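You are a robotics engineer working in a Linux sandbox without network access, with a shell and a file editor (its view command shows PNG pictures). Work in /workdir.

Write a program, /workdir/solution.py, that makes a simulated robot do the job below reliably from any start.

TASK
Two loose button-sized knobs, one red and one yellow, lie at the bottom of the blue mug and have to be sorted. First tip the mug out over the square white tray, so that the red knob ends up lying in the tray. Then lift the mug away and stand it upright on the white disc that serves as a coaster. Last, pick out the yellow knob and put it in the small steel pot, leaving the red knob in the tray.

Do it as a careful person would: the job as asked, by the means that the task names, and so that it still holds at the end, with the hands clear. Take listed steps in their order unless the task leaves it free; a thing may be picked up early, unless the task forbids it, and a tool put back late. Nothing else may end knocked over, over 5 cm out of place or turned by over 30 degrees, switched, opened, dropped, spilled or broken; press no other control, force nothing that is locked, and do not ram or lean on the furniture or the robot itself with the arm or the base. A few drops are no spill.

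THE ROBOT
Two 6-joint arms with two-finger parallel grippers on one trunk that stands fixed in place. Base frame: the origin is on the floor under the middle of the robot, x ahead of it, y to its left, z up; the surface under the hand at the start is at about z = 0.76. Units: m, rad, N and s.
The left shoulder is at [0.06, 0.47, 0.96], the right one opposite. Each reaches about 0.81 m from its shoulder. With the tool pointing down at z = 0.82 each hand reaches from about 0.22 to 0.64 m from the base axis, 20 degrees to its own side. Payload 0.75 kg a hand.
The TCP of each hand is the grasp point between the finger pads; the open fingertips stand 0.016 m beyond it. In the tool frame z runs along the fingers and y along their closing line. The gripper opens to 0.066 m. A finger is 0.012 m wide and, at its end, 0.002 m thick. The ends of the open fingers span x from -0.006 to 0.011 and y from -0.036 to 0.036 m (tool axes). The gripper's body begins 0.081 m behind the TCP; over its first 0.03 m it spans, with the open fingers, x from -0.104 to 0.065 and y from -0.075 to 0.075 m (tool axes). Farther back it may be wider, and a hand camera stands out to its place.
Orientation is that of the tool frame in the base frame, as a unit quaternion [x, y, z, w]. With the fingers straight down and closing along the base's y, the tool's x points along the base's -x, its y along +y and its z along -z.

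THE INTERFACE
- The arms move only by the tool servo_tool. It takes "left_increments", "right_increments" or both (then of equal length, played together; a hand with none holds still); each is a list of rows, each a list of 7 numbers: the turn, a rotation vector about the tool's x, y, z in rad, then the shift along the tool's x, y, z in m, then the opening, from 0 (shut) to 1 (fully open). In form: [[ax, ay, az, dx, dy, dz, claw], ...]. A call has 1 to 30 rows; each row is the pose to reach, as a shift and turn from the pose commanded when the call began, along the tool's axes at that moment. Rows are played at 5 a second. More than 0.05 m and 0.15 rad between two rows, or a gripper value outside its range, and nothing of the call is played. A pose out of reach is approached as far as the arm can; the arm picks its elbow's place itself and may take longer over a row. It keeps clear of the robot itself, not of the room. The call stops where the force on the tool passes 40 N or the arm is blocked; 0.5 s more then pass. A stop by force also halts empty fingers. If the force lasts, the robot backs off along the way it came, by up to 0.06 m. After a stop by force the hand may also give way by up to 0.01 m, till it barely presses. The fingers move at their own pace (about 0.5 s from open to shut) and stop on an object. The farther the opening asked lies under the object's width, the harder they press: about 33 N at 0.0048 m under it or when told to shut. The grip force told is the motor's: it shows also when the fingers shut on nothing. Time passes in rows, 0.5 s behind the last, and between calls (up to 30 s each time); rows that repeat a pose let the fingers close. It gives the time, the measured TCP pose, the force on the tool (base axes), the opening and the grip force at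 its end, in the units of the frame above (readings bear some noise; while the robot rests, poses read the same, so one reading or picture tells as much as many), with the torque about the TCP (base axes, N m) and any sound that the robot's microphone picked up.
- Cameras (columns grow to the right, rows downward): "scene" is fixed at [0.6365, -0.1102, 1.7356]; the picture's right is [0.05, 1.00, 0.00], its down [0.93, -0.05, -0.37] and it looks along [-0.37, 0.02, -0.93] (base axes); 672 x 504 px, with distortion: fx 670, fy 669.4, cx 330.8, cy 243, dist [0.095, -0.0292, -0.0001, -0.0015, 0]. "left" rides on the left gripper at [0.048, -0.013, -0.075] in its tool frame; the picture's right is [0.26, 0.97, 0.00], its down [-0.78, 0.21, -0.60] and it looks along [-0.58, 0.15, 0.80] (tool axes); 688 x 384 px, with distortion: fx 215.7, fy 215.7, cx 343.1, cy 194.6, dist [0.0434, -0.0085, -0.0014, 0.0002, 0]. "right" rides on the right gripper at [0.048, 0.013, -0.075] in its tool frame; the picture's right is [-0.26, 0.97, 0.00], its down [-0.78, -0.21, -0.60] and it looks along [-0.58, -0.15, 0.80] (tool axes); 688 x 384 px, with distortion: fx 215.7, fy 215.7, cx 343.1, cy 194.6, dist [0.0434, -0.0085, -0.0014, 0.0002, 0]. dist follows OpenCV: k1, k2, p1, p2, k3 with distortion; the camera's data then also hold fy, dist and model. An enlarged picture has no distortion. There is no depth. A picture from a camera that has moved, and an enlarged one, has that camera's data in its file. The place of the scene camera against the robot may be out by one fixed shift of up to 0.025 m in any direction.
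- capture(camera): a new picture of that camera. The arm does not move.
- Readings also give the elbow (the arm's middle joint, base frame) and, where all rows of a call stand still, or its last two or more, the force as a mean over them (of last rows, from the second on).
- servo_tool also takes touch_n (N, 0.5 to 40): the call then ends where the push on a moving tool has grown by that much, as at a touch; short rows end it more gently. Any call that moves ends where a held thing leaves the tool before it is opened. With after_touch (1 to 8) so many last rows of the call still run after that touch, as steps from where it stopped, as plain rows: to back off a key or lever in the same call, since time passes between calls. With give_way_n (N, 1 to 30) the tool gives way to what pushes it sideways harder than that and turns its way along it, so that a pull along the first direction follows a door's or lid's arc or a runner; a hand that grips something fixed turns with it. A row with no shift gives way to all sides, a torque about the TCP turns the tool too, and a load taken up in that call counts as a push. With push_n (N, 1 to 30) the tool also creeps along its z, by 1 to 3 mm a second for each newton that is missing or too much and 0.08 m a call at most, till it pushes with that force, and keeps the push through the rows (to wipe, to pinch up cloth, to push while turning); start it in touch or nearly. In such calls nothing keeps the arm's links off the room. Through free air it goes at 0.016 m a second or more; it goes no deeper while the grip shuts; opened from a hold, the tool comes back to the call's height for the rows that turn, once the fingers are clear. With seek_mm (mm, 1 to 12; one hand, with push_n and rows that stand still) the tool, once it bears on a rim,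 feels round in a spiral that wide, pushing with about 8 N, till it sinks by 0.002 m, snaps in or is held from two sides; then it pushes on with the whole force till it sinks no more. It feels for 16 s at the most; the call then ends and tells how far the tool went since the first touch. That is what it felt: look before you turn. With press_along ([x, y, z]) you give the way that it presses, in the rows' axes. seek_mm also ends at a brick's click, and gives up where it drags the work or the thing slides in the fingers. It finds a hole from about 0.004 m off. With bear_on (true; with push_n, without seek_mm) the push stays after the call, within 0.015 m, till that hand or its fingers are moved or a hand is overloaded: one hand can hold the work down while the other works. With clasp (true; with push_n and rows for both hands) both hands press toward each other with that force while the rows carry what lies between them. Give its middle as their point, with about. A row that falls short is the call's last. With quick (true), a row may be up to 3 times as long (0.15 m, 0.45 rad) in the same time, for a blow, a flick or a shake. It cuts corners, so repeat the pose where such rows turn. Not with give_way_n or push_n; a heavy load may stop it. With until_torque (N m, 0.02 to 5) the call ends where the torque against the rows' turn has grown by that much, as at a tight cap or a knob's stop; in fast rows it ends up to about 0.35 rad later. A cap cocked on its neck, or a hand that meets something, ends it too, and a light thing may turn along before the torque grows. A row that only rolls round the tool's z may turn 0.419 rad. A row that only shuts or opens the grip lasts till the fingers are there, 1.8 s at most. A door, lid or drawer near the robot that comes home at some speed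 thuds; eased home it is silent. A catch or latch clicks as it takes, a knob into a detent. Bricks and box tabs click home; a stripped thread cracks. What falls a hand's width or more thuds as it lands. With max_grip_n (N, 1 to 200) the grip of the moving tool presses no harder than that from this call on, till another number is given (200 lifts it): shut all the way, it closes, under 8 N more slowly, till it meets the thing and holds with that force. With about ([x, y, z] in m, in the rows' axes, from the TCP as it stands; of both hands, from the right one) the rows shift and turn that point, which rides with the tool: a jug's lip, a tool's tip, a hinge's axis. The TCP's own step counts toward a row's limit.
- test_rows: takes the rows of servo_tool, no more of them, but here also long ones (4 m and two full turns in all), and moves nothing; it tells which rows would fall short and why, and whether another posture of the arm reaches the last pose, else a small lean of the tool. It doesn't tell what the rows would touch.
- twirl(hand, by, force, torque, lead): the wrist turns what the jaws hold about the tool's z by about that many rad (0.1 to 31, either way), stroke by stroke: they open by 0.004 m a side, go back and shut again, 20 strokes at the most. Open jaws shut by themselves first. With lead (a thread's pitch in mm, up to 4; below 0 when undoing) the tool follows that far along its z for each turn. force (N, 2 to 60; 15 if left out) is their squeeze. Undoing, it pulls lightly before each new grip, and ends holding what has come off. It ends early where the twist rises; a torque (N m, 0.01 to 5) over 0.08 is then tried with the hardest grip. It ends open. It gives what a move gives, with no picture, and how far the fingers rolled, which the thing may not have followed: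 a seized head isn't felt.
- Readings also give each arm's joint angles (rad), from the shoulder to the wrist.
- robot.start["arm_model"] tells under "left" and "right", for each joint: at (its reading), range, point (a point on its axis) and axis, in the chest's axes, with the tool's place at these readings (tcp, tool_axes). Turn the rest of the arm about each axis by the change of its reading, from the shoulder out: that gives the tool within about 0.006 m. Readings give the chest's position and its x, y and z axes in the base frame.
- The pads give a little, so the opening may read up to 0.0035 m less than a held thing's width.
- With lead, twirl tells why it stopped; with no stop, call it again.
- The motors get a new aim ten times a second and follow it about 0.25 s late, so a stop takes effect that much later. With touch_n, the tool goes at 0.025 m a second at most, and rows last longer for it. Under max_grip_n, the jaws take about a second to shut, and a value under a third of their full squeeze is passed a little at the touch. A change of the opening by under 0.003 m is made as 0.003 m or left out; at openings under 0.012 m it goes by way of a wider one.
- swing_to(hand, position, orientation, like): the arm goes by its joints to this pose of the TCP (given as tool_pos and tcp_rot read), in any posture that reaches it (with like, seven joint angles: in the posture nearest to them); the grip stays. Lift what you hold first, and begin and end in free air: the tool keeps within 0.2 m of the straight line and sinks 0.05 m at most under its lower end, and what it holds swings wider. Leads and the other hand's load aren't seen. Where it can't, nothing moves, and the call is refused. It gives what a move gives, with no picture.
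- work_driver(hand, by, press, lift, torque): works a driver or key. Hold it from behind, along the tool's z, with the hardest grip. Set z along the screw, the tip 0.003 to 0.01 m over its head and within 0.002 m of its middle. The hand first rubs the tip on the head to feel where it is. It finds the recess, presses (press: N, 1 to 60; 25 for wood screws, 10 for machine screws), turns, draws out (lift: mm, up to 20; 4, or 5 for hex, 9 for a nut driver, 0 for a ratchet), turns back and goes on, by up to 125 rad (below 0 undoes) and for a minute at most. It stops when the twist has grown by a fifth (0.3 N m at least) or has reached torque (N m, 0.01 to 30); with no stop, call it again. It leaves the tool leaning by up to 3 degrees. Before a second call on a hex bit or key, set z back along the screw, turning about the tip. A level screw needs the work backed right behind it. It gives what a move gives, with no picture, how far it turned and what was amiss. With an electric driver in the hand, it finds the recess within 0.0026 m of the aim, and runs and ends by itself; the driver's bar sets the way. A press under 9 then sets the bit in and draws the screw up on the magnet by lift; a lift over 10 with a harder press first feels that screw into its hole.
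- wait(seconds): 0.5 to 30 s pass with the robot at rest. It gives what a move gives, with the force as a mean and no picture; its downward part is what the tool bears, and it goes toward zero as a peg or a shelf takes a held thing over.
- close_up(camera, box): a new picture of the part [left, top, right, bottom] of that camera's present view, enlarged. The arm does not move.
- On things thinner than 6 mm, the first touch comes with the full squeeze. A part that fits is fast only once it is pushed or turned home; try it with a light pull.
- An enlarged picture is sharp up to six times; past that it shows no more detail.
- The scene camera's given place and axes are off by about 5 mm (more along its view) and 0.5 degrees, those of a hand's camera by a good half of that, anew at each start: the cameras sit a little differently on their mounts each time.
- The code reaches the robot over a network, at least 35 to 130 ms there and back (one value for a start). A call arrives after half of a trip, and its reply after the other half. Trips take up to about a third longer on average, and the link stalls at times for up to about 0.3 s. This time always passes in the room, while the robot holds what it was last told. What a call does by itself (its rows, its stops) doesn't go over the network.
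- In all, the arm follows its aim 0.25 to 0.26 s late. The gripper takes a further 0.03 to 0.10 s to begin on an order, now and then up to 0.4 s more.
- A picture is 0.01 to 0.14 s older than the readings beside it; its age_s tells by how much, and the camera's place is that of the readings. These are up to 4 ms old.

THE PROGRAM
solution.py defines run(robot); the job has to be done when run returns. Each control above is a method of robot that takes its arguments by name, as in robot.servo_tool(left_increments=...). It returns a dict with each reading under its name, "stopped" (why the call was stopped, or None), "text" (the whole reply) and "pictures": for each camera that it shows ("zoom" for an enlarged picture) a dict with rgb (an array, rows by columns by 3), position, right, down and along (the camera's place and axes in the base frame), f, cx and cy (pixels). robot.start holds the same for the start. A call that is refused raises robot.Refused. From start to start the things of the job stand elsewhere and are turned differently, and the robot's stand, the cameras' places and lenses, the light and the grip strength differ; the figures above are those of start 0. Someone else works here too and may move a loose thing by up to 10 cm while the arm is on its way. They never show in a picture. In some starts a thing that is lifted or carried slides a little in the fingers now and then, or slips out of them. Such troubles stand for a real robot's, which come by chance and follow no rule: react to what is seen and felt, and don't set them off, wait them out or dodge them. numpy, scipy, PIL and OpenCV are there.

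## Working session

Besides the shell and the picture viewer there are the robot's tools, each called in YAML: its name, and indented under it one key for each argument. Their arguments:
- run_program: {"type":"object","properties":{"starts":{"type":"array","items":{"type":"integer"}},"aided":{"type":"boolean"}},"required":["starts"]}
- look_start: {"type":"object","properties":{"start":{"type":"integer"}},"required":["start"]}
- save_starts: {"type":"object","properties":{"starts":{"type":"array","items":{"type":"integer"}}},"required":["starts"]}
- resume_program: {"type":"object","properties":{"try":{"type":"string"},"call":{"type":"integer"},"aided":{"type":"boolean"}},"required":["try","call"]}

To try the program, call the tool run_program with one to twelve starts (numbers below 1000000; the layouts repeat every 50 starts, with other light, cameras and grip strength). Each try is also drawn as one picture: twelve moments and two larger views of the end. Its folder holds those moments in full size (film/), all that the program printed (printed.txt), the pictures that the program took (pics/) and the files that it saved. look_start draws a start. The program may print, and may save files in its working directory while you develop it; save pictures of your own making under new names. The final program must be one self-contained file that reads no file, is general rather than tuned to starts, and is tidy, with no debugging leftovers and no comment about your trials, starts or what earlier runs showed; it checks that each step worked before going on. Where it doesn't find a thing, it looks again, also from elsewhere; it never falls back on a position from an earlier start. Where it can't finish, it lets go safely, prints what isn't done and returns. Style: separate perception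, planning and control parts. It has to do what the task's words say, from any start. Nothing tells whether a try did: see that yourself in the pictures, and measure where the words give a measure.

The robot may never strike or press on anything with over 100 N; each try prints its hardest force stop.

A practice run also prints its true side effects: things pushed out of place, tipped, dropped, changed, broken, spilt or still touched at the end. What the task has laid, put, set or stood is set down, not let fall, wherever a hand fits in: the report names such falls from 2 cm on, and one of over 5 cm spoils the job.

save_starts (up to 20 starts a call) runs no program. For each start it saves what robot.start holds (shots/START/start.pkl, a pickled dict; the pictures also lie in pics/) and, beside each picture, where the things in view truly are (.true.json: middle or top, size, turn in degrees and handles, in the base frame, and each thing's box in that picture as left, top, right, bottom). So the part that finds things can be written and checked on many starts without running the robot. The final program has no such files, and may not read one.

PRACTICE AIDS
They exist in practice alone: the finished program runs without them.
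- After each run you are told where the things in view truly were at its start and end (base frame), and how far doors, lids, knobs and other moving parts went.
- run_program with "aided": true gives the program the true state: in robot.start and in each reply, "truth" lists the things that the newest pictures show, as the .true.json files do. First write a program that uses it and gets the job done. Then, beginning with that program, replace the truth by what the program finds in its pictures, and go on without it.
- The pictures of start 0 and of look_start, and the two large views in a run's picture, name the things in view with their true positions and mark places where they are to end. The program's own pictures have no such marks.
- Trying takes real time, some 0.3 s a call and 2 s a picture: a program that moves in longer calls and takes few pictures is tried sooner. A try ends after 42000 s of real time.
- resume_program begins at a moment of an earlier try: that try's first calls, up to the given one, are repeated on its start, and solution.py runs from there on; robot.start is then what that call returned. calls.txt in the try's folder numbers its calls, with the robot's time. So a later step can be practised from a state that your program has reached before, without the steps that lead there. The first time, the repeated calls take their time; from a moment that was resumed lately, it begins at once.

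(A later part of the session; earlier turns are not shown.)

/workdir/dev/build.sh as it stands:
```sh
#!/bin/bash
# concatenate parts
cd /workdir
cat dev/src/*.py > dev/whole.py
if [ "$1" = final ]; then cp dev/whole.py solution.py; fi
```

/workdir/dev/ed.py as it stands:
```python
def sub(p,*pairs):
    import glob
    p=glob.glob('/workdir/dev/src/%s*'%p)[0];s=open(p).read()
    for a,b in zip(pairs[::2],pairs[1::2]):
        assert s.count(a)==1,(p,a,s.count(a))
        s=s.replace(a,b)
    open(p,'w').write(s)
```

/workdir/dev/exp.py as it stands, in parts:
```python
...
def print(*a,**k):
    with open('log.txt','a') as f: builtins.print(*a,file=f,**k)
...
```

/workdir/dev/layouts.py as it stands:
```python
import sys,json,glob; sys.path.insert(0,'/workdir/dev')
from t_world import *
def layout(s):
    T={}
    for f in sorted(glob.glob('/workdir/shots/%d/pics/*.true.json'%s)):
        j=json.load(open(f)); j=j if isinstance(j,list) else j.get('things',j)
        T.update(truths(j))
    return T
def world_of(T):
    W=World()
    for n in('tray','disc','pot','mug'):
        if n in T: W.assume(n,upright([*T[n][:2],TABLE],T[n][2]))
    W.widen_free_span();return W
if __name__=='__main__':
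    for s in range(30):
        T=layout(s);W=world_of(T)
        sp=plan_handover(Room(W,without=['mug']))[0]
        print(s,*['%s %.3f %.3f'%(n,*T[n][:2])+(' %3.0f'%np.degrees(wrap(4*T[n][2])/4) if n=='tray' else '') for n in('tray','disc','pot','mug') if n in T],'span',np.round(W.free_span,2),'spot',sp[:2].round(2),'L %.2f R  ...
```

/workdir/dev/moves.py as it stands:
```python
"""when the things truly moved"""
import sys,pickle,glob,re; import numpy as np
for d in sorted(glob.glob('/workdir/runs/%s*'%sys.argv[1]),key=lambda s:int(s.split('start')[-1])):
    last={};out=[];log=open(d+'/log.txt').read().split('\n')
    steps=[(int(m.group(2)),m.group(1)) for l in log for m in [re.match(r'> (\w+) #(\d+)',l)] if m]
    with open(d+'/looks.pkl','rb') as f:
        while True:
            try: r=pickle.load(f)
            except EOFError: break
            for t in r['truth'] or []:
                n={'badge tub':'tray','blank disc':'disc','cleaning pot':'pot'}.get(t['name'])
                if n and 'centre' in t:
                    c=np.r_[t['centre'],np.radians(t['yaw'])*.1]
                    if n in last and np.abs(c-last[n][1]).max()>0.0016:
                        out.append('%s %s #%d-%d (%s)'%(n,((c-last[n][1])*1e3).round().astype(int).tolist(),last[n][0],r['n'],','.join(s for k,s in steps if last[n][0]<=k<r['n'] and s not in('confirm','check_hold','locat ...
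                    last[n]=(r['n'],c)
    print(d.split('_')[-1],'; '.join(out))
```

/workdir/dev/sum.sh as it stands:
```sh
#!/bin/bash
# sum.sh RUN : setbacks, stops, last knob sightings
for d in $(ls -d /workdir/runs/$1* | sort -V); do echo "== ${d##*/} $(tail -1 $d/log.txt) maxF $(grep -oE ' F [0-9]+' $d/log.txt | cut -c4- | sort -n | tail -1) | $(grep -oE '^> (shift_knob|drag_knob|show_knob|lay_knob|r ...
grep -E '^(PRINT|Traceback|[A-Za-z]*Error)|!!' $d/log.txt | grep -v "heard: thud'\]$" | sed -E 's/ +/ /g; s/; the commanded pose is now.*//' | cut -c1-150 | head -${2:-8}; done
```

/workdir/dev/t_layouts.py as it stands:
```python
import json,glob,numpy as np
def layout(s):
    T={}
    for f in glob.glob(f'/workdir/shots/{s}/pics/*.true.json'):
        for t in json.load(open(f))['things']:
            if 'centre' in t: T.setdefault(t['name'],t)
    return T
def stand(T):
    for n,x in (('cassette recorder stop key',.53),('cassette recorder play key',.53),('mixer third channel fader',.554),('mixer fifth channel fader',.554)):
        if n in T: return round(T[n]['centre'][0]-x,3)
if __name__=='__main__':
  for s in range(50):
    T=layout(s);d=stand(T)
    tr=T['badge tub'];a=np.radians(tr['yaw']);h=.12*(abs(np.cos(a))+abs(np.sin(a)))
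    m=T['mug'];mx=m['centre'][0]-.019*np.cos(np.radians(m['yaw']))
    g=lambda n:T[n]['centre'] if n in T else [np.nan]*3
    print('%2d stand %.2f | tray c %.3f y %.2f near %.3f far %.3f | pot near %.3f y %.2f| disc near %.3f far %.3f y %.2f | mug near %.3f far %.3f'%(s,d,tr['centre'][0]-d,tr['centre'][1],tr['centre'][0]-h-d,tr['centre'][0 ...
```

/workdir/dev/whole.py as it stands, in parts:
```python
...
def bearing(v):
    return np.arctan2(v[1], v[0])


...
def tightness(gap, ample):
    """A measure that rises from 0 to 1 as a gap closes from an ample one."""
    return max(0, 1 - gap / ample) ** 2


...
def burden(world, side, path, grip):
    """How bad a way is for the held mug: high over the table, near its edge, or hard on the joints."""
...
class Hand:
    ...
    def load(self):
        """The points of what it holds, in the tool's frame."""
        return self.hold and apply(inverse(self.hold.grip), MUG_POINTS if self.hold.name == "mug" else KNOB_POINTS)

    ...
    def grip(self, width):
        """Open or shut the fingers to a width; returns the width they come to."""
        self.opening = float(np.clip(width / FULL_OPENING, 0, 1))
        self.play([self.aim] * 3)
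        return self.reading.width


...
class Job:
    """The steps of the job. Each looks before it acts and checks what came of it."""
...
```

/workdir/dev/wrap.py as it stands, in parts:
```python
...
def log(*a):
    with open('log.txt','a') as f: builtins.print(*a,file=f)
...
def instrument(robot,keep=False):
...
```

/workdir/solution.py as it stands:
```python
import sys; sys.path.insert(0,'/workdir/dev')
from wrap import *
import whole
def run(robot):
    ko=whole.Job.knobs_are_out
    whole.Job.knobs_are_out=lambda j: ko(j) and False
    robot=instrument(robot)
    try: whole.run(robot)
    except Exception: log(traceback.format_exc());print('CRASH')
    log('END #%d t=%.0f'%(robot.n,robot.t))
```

```bash
cd /workdir && python3 - <<'E'
import sys;sys.path.insert(0,'dev')
from ed import sub
sub('c_',
'''    # With the handle lowermost, the knobs have to slide over its root, where they can catch.
    snag = 2 * tightness(np.pi - abs(bearing(grip[:3, 3])), 0.8)
    return burden(room.world, side, sum(plan, [])[3:], grip) + snag if plan else np.inf
''','''    return burden(room.world, side, sum(plan, [])[3:], grip) if plan else np.inf
''',
'''    costs = ((0.1 * rank''','''    if to_tip:
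        # Held opposite its handle, the mug pours over the handle's root, where a knob can catch.
        grips.sort(key=lambda grip: abs(bearing(grip[:3, 3])) > 2.75)
    costs = ((0.1 * rank''')
E
dev/build.sh; time python3 dev/t_chain.py r3 1; python3 - <<'E'
import pickle,numpy as np
A={r['case']:r for r in pickle.load(open('/tmp/chain_r2.pkl','rb'))}
for r in pickle.load(open('/tmp/chain_r3.pkl','rb')):
    a=A[r['case']]
    if round(a['az'])!=round(r['az']): print(r['case'][0],'az %d->%d lip %d->%d'%(round(a['az']),round(r['az']),a['lip']*1e3,r['lip']*1e3),*['%s el %.2f->%.2f h %d->%d'%(k,a[k][0],r[k][0],a[k][1]*1e3,r[k][1]*1e3) for k in('line','tilt','disc')])
E
```

```text
cases 50 time med 10.4 max 53.3 fails []
takeR   n=50 elbow min 1.08 p10 1.59 med 1.81 n<.8: 0 | height med 0.000 p90 0.000 max 0.000 n>.07: 0 worst (12, 0) (0, 0)
carry   n=50 elbow min 0.65 p10 1.03 med 1.26 n<.8: 1 | height med 0.050 p90 0.098 max 0.099 n>.07: 14 worst (20, 0) (20, 0)
takeL   n=50 elbow min 0.91 p10 0.97 med 1.08 n<.8: 0 | height med 0.000 p90 0.000 max 0.000 n>.07: 0 worst (38, 0) (0, 0)
line    n=50 elbow min 0.84 p10 1.02 med 1.11 n<.8: 0 | height med 0.038 p90 0.054 max 0.100 n>.07: 2 worst (38, 0) (20, 0)
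tilt    n=50 elbow min 0.92 p10 1.02 med 1.19 n<.8: 0 | height med 0.050 p90 0.058 max 0.080 n>.07: 3 worst (38, 0) (36, 0)
beyond  n=50 elbow min 1.12 p10 1.21 med 1.48 n<.8: 0 | height med 0.073 p90 0.092 max 0.099 n>.07: 30 worst (20, 0) (36, 0)
disc    n=50 elbow min 0.68 p10 0.98 med 1.17 n<.8: 1 | height med 0.052 p90 0.073 max 0.100 n>.07: 9 worst (49, 0) (14, 0)
carry mug middle beyond edge pct 0/10/25/50 [0.056 0.069 0.08  0.09 ] n<.03: 0 n<0: 0
line mug middle beyond edge pct 0/10/25/50 [0.056 0.06  0.078 0.09 ] n<.03: 0 n<0: 0
tilt mug middle beyond edge pct 0/10/25/50 [0.063 0.079 0.1   0.118] n<.03: 0 n<0: 0
beyond mug middle beyond edge pct 0/10/25/50 [0.066 0.092 0.112 0.135] n<.03: 0 n<0: 0
disc mug middle beyond edge pct 0/10/25/50 [0.072 0.099 0.112 0.128] n<.03: 0 n<0: 0
spot beyond edge [(np.float64(0.06), (5, 0)), (np.float64(0.06), (15, 0)), (np.float64(0.06), (16, 0)), (np.float64(0.06), (22, 0)), (np.float64(0.06), (20, 0))]
pinch elbow [(0.89, (38, 0)), (0.97, (6, 0)), (0.97, (12, 0)), (1.0, (32, 0)), (1.01, (20, 0)), (1.02, (45, 0)), (1.07, (14, 0)), (1.07, (29, 0))]
hgap [0.038 0.06  0.205]
dgap [0.036 0.046 0.09 ]
miss [0.025 0.031 0.065]
lip [0.041 0.058 0.068]
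az [(60, 1), (105, 3), (120, 7), (135, 2), (150, 27), (210, 4), (225, 2), (285, 1), (300, 3)] rock Counter({18: 47, 9: 3})
1 az 135->150 lip 52->52 line el 1.22->1.09 h 52->58 tilt el 1.31->1.09 h 52->58 disc el 1.28->1.06 h 67->73
5 az 195->210 lip 40->40 line el 1.24->1.24 h 53->53 tilt el 1.24->1.24 h 47->45 disc el 1.21->1.22 h 62->60
7 az 165->150 lip 40->40 line el 1.11->1.11 h 46->40 tilt el 1.40->1.19 h 46->31 disc el 1.37->1.17 h 61->51
8 az 195->150 lip 47->47 line el 1.08->1.24 h 58->51 tilt el 1.08->1.32 h 58->51 disc el 1.05->1.30 h 73->72
12 az 195->210 lip 49->49 line el 1.17->1.14 h 37->39 tilt el 1.18->1.18 h 38->43 disc el 1.16->1.16 h 50->50
14 az 135->150 lip 57->57 line el 1.14->1.07 h 41->41 tilt el 1.15->1.15 h 54->51 disc el 1.11->1.10 h 99->99
16 az 195->150 lip 40->40 line el 1.21->1.22 h 53->52 tilt el 1.21->1.23 h 47->37 disc el 1.15->1.21 h 62->53
19 az 135->150 lip 45->45 line el 1.22->1.17 h 52->52 tilt el 1.23->1.23 h 52->52 disc el 1.20->1.20 h 70->67
20 az 150->225 lip 71->53 line el 1.12->1.09 h 100->99 tilt el 1.12->1.13 h 43->44 disc el 1.09->1.11 h 58->51
21 az 165->150 lip 40->40 line el 1.23->1.23 h 33->33 tilt el 1.23->1.23 h 41->46 disc el 1.20->1.21 h 51->51
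23 az 165->150 lip 40->40 line el 1.34->1.45 h 33->34 tilt el 1.34->1.51 h 41->44 disc el 1.32->1.49 h 51->50
27 az 165->150 lip 40->40 line el 1.21->1.15 h 50->37 tilt el 1.51->1.15 h 57->35 disc el 1.21->1.12 h 62->52
30 az 165->150 lip 57->57 line el 1.03->1.16 h 54->41 tilt el 1.03->1.19 h 54->41 disc el 1.00->1.15 h 69->56
31 az 165->150 lip 61->61 line el 1.22->1.24 h 46->47 tilt el 1.25->1.25 h 73->78 disc el 1.20->1.21 h 89->89
34 az 135->150 lip 40->40 line el 1.26->1.20 h 33->36 tilt el 1.30->1.30 h 42->36 disc el 1.28->1.27 h 51->51
35 az 135->150 lip 40->40 line el 1.16->1.10 h 33->33 tilt el 1.66->1.66 h 44->35 disc el 1.64->1.64 h 51->51
38 az 135->210 lip 70->53 line el 0.90->0.84 h 92->92 tilt el 0.91->0.92 h 34->35 disc el 0.88->0.89 h 49->51
39 az 165->150 lip 40->40 line el 1.20->1.18 h 51->35 tilt el 1.53->1.18 h 57->35 disc el 1.52->1.15 h 64->51
40 az 165->150 lip 40->40 line el 1.28->1.42 h 33->34 tilt el 1.28->1.65 h 39->33 disc el 1.26->1.63 h 51->51
42 az 135->150 lip 40->40 line el 1.23->1.06 h 33->33 tilt el 1.42->1.06 h 43->44 disc el 1.40->1.03 h 51->51
43 az 165->150 lip 40->40 line el 1.30->1.34 h 51->36 tilt el 1.67->1.36 h 57->36 disc el 1.48->1.34 h 63->52
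44 az 135->150 lip 60->60 line el 1.22->1.17 h 33->36 tilt el 1.24->1.23 h 55->48 disc el 1.21->1.20 h 50->51
46 az 165->150 lip 45->45 line el 1.11->1.09 h 54->54 tilt el 1.18->1.18 h 57->57 disc el 1.16->1.16 h 69->69
48 az 135->150 lip 56->56 line el 1.13->1.06 h 33->33 tilt el 1.20->1.20 h 56->55 disc el 1.18->1.18 h 51->51
real	5m21.285s
user	10m30.798s
sys	0m0.121s
```

```bash
cd /workdir && awk 'length>120{print FILENAME": "FNR": "length}' dev/whole.py; python3 -m pyflakes dev/whole.py 2>&1 | head; python3 - <<'E'
import ast,re
s=open('/workdir/dev/whole.py').read();t=ast.parse(s)
names=[n.name for n in ast.walk(t) if isinstance(n,(ast.FunctionDef,ast.ClassDef))]+[x.id for n in t.body if isinstance(n,ast.Assign) for g in n.targets for x in ast.walk(g) if isinstance(x,ast.Name)]
print([n for n in names if len(re.findall(r'\b%s\b'%n,s))<2])
E
cat > dev/drv_miss.py <<'E'
import sys; sys.path.insert(0,'/workdir/dev')
from wrap import *
import whole
def run(robot):
    # hide one knob from the counting until the mug has been tipped twice
    sk=whole.Job.spot_knobs;ck=whole.Job.count_knobs;blind=[False]
    def count(j):
        blind[0]=j.pourings<2
        try: return ck(j)
        finally: blind[0]=False
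    whole.Job.count_knobs=count
    whole.Job.spot_knobs=lambda j,c,a:[k for k in sk(j,c,a) if not blind[0] or k is min(j.world.knobs,key=lambda k:k.yellowness)]
    robot=instrument(robot)
    try: whole.run(robot)
    except Exception: log(traceback.format_exc());print('CRASH')
    log('END #%d t=%.0f'%(robot.n,robot.t))
E
cp dev/drv_miss.py solution.py
```

```text
python3.13: No module named pyflakes
[]
```

run_program:
  starts: [75]
  aided: true

```text
start 75: the program ran to its end; ended at 654 s after 370 calls; force stops 0; side effects: none; picture: runs/057_start75/film.png
truly, at the start (base frame, m): mug middle [0.424, -0.3, 0.807], turned 104.0 degrees; badge tub middle [0.32, -0.051, 0.775], turned -4.0 degrees; spare knob middle [0.431, -0.328, 0.775], turned 104.0 degrees; badge tub top [0.32, -0.051, 0.763], turned -4.0 degrees; blank disc middle [0.422, 0.165, 0.761], turned -93.0 degrees; spare knob middle [0.425, -0.306, 0.775], turned 104.0 degrees; cleaning pot middle [0.278, 0.312, 0.803], turned -47.0 degrees; mixer fourth channel fader middle [0.554, -0.177, 0.829], slid to 0.0 (shut 0.0, open 0.066); mixer third channel fader middle [0.554, -0.123, 0.829], slid to 0.0 (shut 0.0, open 0.066); mixer fifth channel fader middle [0.554, -0.231, 0.829], slid to 0.0 (shut 0.0, open 0.066); cassette recorder stop key middle [0.53, 0.093, 0.819], slid to -0.0 (shut 0.0, open 0.003); cassette recorder forward key middle [0.53, 0.124, 0.819], slid to -0.0 (shut 0.0, open 0.003); mixer second channel fader middle [0.554, -0.069, 0.829], slid to 0.0 (shut 0.0, open 0.066); mixer sixth channel fader middle [0.554, -0.285, 0.829], slid to 0.0 (shut 0.0, open 0.066); cassette recorder rewind key middle [0.53, 0.155, 0.819], slid to -0.0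 (shut 0.0, open 0.003); cassette recorder play key middle [0.53, 0.186, 0.819], slid to -0.0 (shut 0.0, open 0.003)
truly, at the end (base frame, m): mug middle [0.425, 0.148, 0.809], turned -77.0 degrees; badge tub middle [0.32, -0.051, 0.775], turned -4.0 degrees; spare knob middle [0.316, -0.073, 0.772], turned 142.0 degrees; badge tub top [0.32, -0.051, 0.763], turned -4.0 degrees; blank disc middle [0.424, 0.163, 0.761], turned -93.0 degrees; spare knob middle [0.3, 0.246, 0.773], turned -165.0 degrees; cleaning pot middle [0.3, 0.244, 0.803], turned -48.0 degrees
truly, parts that move: mixer fourth channel fader slides from 0 (shut) to 66 (open) mm: 0 at the start, 0 to 0 on the way, 0 at the end; mixer third channel fader slides from 0 (shut) to 66 (open) mm: 0 at the start, 0 to 0 on the way, 0 at the end; mixer fifth channel fader slides from 0 (shut) to 66 (open) mm: 0 at the start, 0 to 0 on the way, 0 at the end; cassette recorder stop key slides from 0 (shut) to 3 (open) mm: -0 at the start, -0 to -0 on the way, -0 at the end; cassette recorder forward key slides from 0 (shut) to 3 (open) mm: -0 at the start, -0 to -0 on the way, -0 at the end; mixer second channel fader slides from 0 (shut) to 66 (open) mm: 0 at the start, 0 to 0 on the way, 0 at the end; mixer sixth channel fader slides from 0 (shut) to 66 (open) mm: 0 at the start, 0 to 0 on the way, 0 at the end; cassette recorder rewind key slides from 0 (shut) to 3 (open) mm: -0 at the start, -0 to -0 on the way, -0 at the end
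```

```bash
cd /workdir && dev/sum.sh 057 10; python3 dev/moves.py 057 2>&1 | head -20; dev/build.sh final; cp solution.py dev/final_v3.py; grep -n "import\|open(\|truth\|start [0-9]" solution.py; sed -n 184,300p solution.py
```

```text
== 057_start75 END #370 t=654 maxF 33 | 
PRINT #188 t=334 Trying again: the two knobs can't be made out.
PRINT #285 t=489 Trying again: the two knobs can't be made out.
start75 pot [21, -62, 0, -2] #99-101 (); pot [1, -6, 0, 0] #101-102 (); disc [2, -3, 0, 0] #318-326 (leave_mug)
6:import copy
7:import itertools
8:from collections import Counter, namedtuple
10:import cv2
11:import numpy as np
12:from scipy.linalg import block_diag
13:from scipy.spatial.transform import Rotation

# ======================================================================================
# Perception: pictures, outlines of the things, and a filter that also calibrates the arms
# ======================================================================================

# Kinds of edge. Three are named after what lies on their inner side. RIM is a thin bright line, and
# GLINT such a line in places and a step of either sense in others. The tray's wall shows two steps
# from light to dark: a soft one at its FOOT, and a sharp but often weaker one at its TOP.
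LIGHT, BLUE, DARK, RIM, GLINT, FOOT, TOP = range(7)
EDGE_NOISE = 1.5

Reading = namedtuple("Reading", "side joints tool width")
# `odds` is the share of such points at which an edge has to show.
Outline = namedtuple("Outline", "points tangents kinds odds")


class View:
    """One picture, freed of distortion. `reading` is that of the arm that carries the camera."""

    def __init__(self, picture, reading=None):
        self.reading = reading
        self.focal = np.array([picture["f"], picture.get("fy", picture["f"])])
        self.centre = np.array([picture["cx"], picture["cy"]])
        axes = np.c_[picture["right"], picture["down"], picture["along"]]
        self.camera = pose(Rotation.from_matrix(axes).as_matrix(), picture["position"])
        rgb = picture["rgb"]
        self.size = np.array(rgb.shape[1::-1])
        self.clear = np.ones(rgb.shape[:2], np.uint8)
        if "dist" in picture:
            lens = np.array([[self.focal[0], 0, self.centre[0]], [0, self.focal[1], self.centre[1]], [0, 0, 1]])
            distortion = np.array(picture["dist"])
            maps = cv2.initUndistortRectifyMap(lens, distortion, None, lens, rgb.shape[1::-1], cv2.CV_32FC1)
            rgb = cv2.remap(rgb, *maps, cv2.INTER_CUBIC, borderMode=cv2.BORDER_REPLICATE)
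            self.clear = cv2.remap(self.clear, *maps, cv2.INTER_NEAREST)
        self.rgb = cv2.GaussianBlur(rgb.astype(np.float32), (0, 0), 0.7)
        light = self.rgb.mean(axis=2) / 255
        around = cv2.blur(light, (41, 41)) + 0.15
        blue = (self.rgb[..., 2] - self.rgb[..., 0]) / 255 / np.sqrt(around) / 2 - 0.4 * (light - 0.5).clip(0)
        self.channels = {LIGHT: light, FOOT: light, TOP: light, BLUE: blue, GLINT: light / np.sqrt(around),
                         RIM: np.log(self.rgb[..., 0] / 255 + 0.1) / 2}

    def project(self, points, camera):
        local = (points - camera[:3, 3]) @ camera[:3, :3]
        return local[..., :2] / np.maximum(local[..., 2:], 1e-3) * self.focal + self.centre

    def covered(self, points, camera):
        """A mask of what the convex body round these points covers."""
        mask = np.zeros_like(self.clear)
        depths = (points - camera[:3, 3]) @ camera[:3, 2] - 0.005
        ahead = depths > 0
        if ahead.any():
            shares = depths[ahead, None] / (depths[ahead, None] - depths[~ahead])
            cuts = points[ahead, None] + shares[..., None] * (points[~ahead] - points[ahead, None])
            corners = self.project(np.vstack([points[ahead], cuts.reshape(-1, 3)]), camera)
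            cv2.fillConvexPoly(mask, cv2.convexHull(corners.round().astype(np.int32)), 1)
        return mask

    def hide(self, points, camera):
        """Leave a body out of all searches."""
        self.clear &= 1 - self.covered(points, camera)

    def hide_fingers(self, mount):
        """Leave the fingers before a hand's camera out of all searches."""
        for sign, sections in itertools.product((1, -1), (FINGER[:3], FINGER[2:5])):
            self.hide(finger_corners(self.reading.width, sign, sections, 0.002), mount)

    def balanced(self):
        """The red, green and blue of the picture, as shares of its bright parts."""
        return (self.rgb / np.maximum(np.percentile(self.rgb[self.clear > 0], 90, axis=0), 1)).transpose(2, 0, 1)

    @staticmethod
    def sample(image, pixels):
        grid = np.clip(pixels, -1e4, 1e4).astype(np.float32).reshape(len(pixels), -1, 2)
        smooth = cv2.INTER_NEAREST if image.dtype == np.uint8 else cv2.INTER_LINEAR
        return cv2.remap(image, grid[..., 0], grid[..., 1], smooth).reshape(pixels.shape[:-1] + image.shape[2:])

    def normals(self, points, tangents, camera):
        """The pixels of outline points and the outward normals there."""
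        pixels = self.project(points, camera)
        along = unit(self.project(points + 1e-4 * tangents, camera) - pixels)
        return pixels, along[..., ::-1] * [-1, 1]

    def profiles(self, kinds, probes, normals):
        """What each kind's channel shows along rows of probes, smoothed along the outline."""
        sideways, values = (normals[:, ::-1] * [1, -1])[:, None], np.zeros(probes.shape[:2])
        for kind in np.unique(kinds):
            rows = kinds == kind
            values[rows] = np.mean([self.sample(self.channels[kind], probes[rows] + k * sideways[rows])
                                    for k in (-1.5, 0, 1.5)], axis=0)
        return values

    def edges(self, outline, camera, reach):
        """Search across an outline for its edges: their pixels, normals, which were found, which could be seen."""
        pixels, normals = self.normals(outline.points, outline.tangents, camera)
        nearest = np.linalg.norm(outline.points - camera[:3, 3], axis=1).min()
        span = int(np.clip(0.006 * self.focal[0] / nearest, 4, 24))
        steps = np.arange(-2 * reach - 2 * span, 2 * reach + 2 * span + 1) / 2
        offsets, kinds = steps[2 * span:-2 * span], outline.kinds[:, None]
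        probes = pixels[:, None] + steps[:, None] * normals[:, None]
        profile, free = self.profiles(outline.kinds, probes, normals), self.sample(self.clear, probes) > 0

        def moved(table, by):
            """A table's values so many half pixels outward of each offset."""
            return table[:, 2 * span + by:len(steps) - 2 * span + by]

        strength = edge_strength(kinds, lambda by: moved(profile, by), span) * (moved(free, -span) & moved(free, span))
        # A white thing's border leads from bright to dark, unlike the shadings within it.
        contrast = moved(profile, -2) / (np.abs(np.minimum(moved(profile, 2), moved(profile, 4))) + 0.08)
        # The top of a wall that faces the camera has the foot at a known distance inside it.
        feet = self.project(wall_foot(outline.points, outline.tangents), camera)
        wall = ((pixels - feet) * normals).sum(axis=1)[:, None]
        within = self.sample(self.channels[FOOT], probes - (wall * normals)[:, None])
        paired = np.where(wall > 3, (moved(within, -4) - moved(within, 4)).clip(0) + 0.02, 1)
        weight = np.select([kinds == LIGHT, kinds == TOP], [contrast, contrast * paired], 1)
        offset, height = peaks(offsets, strength, weight * np.exp(-0.5 * (offsets / reach) ** 2))
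        middle = len(steps) // 2
        visible = free[:, middle - span - 2] & free[:, middle + span + 2] & (outline.kinds != FOOT)
```

```bash
cd /workdir; cmp solution.py dev/final_v3.py
```

```text
(no output)
```

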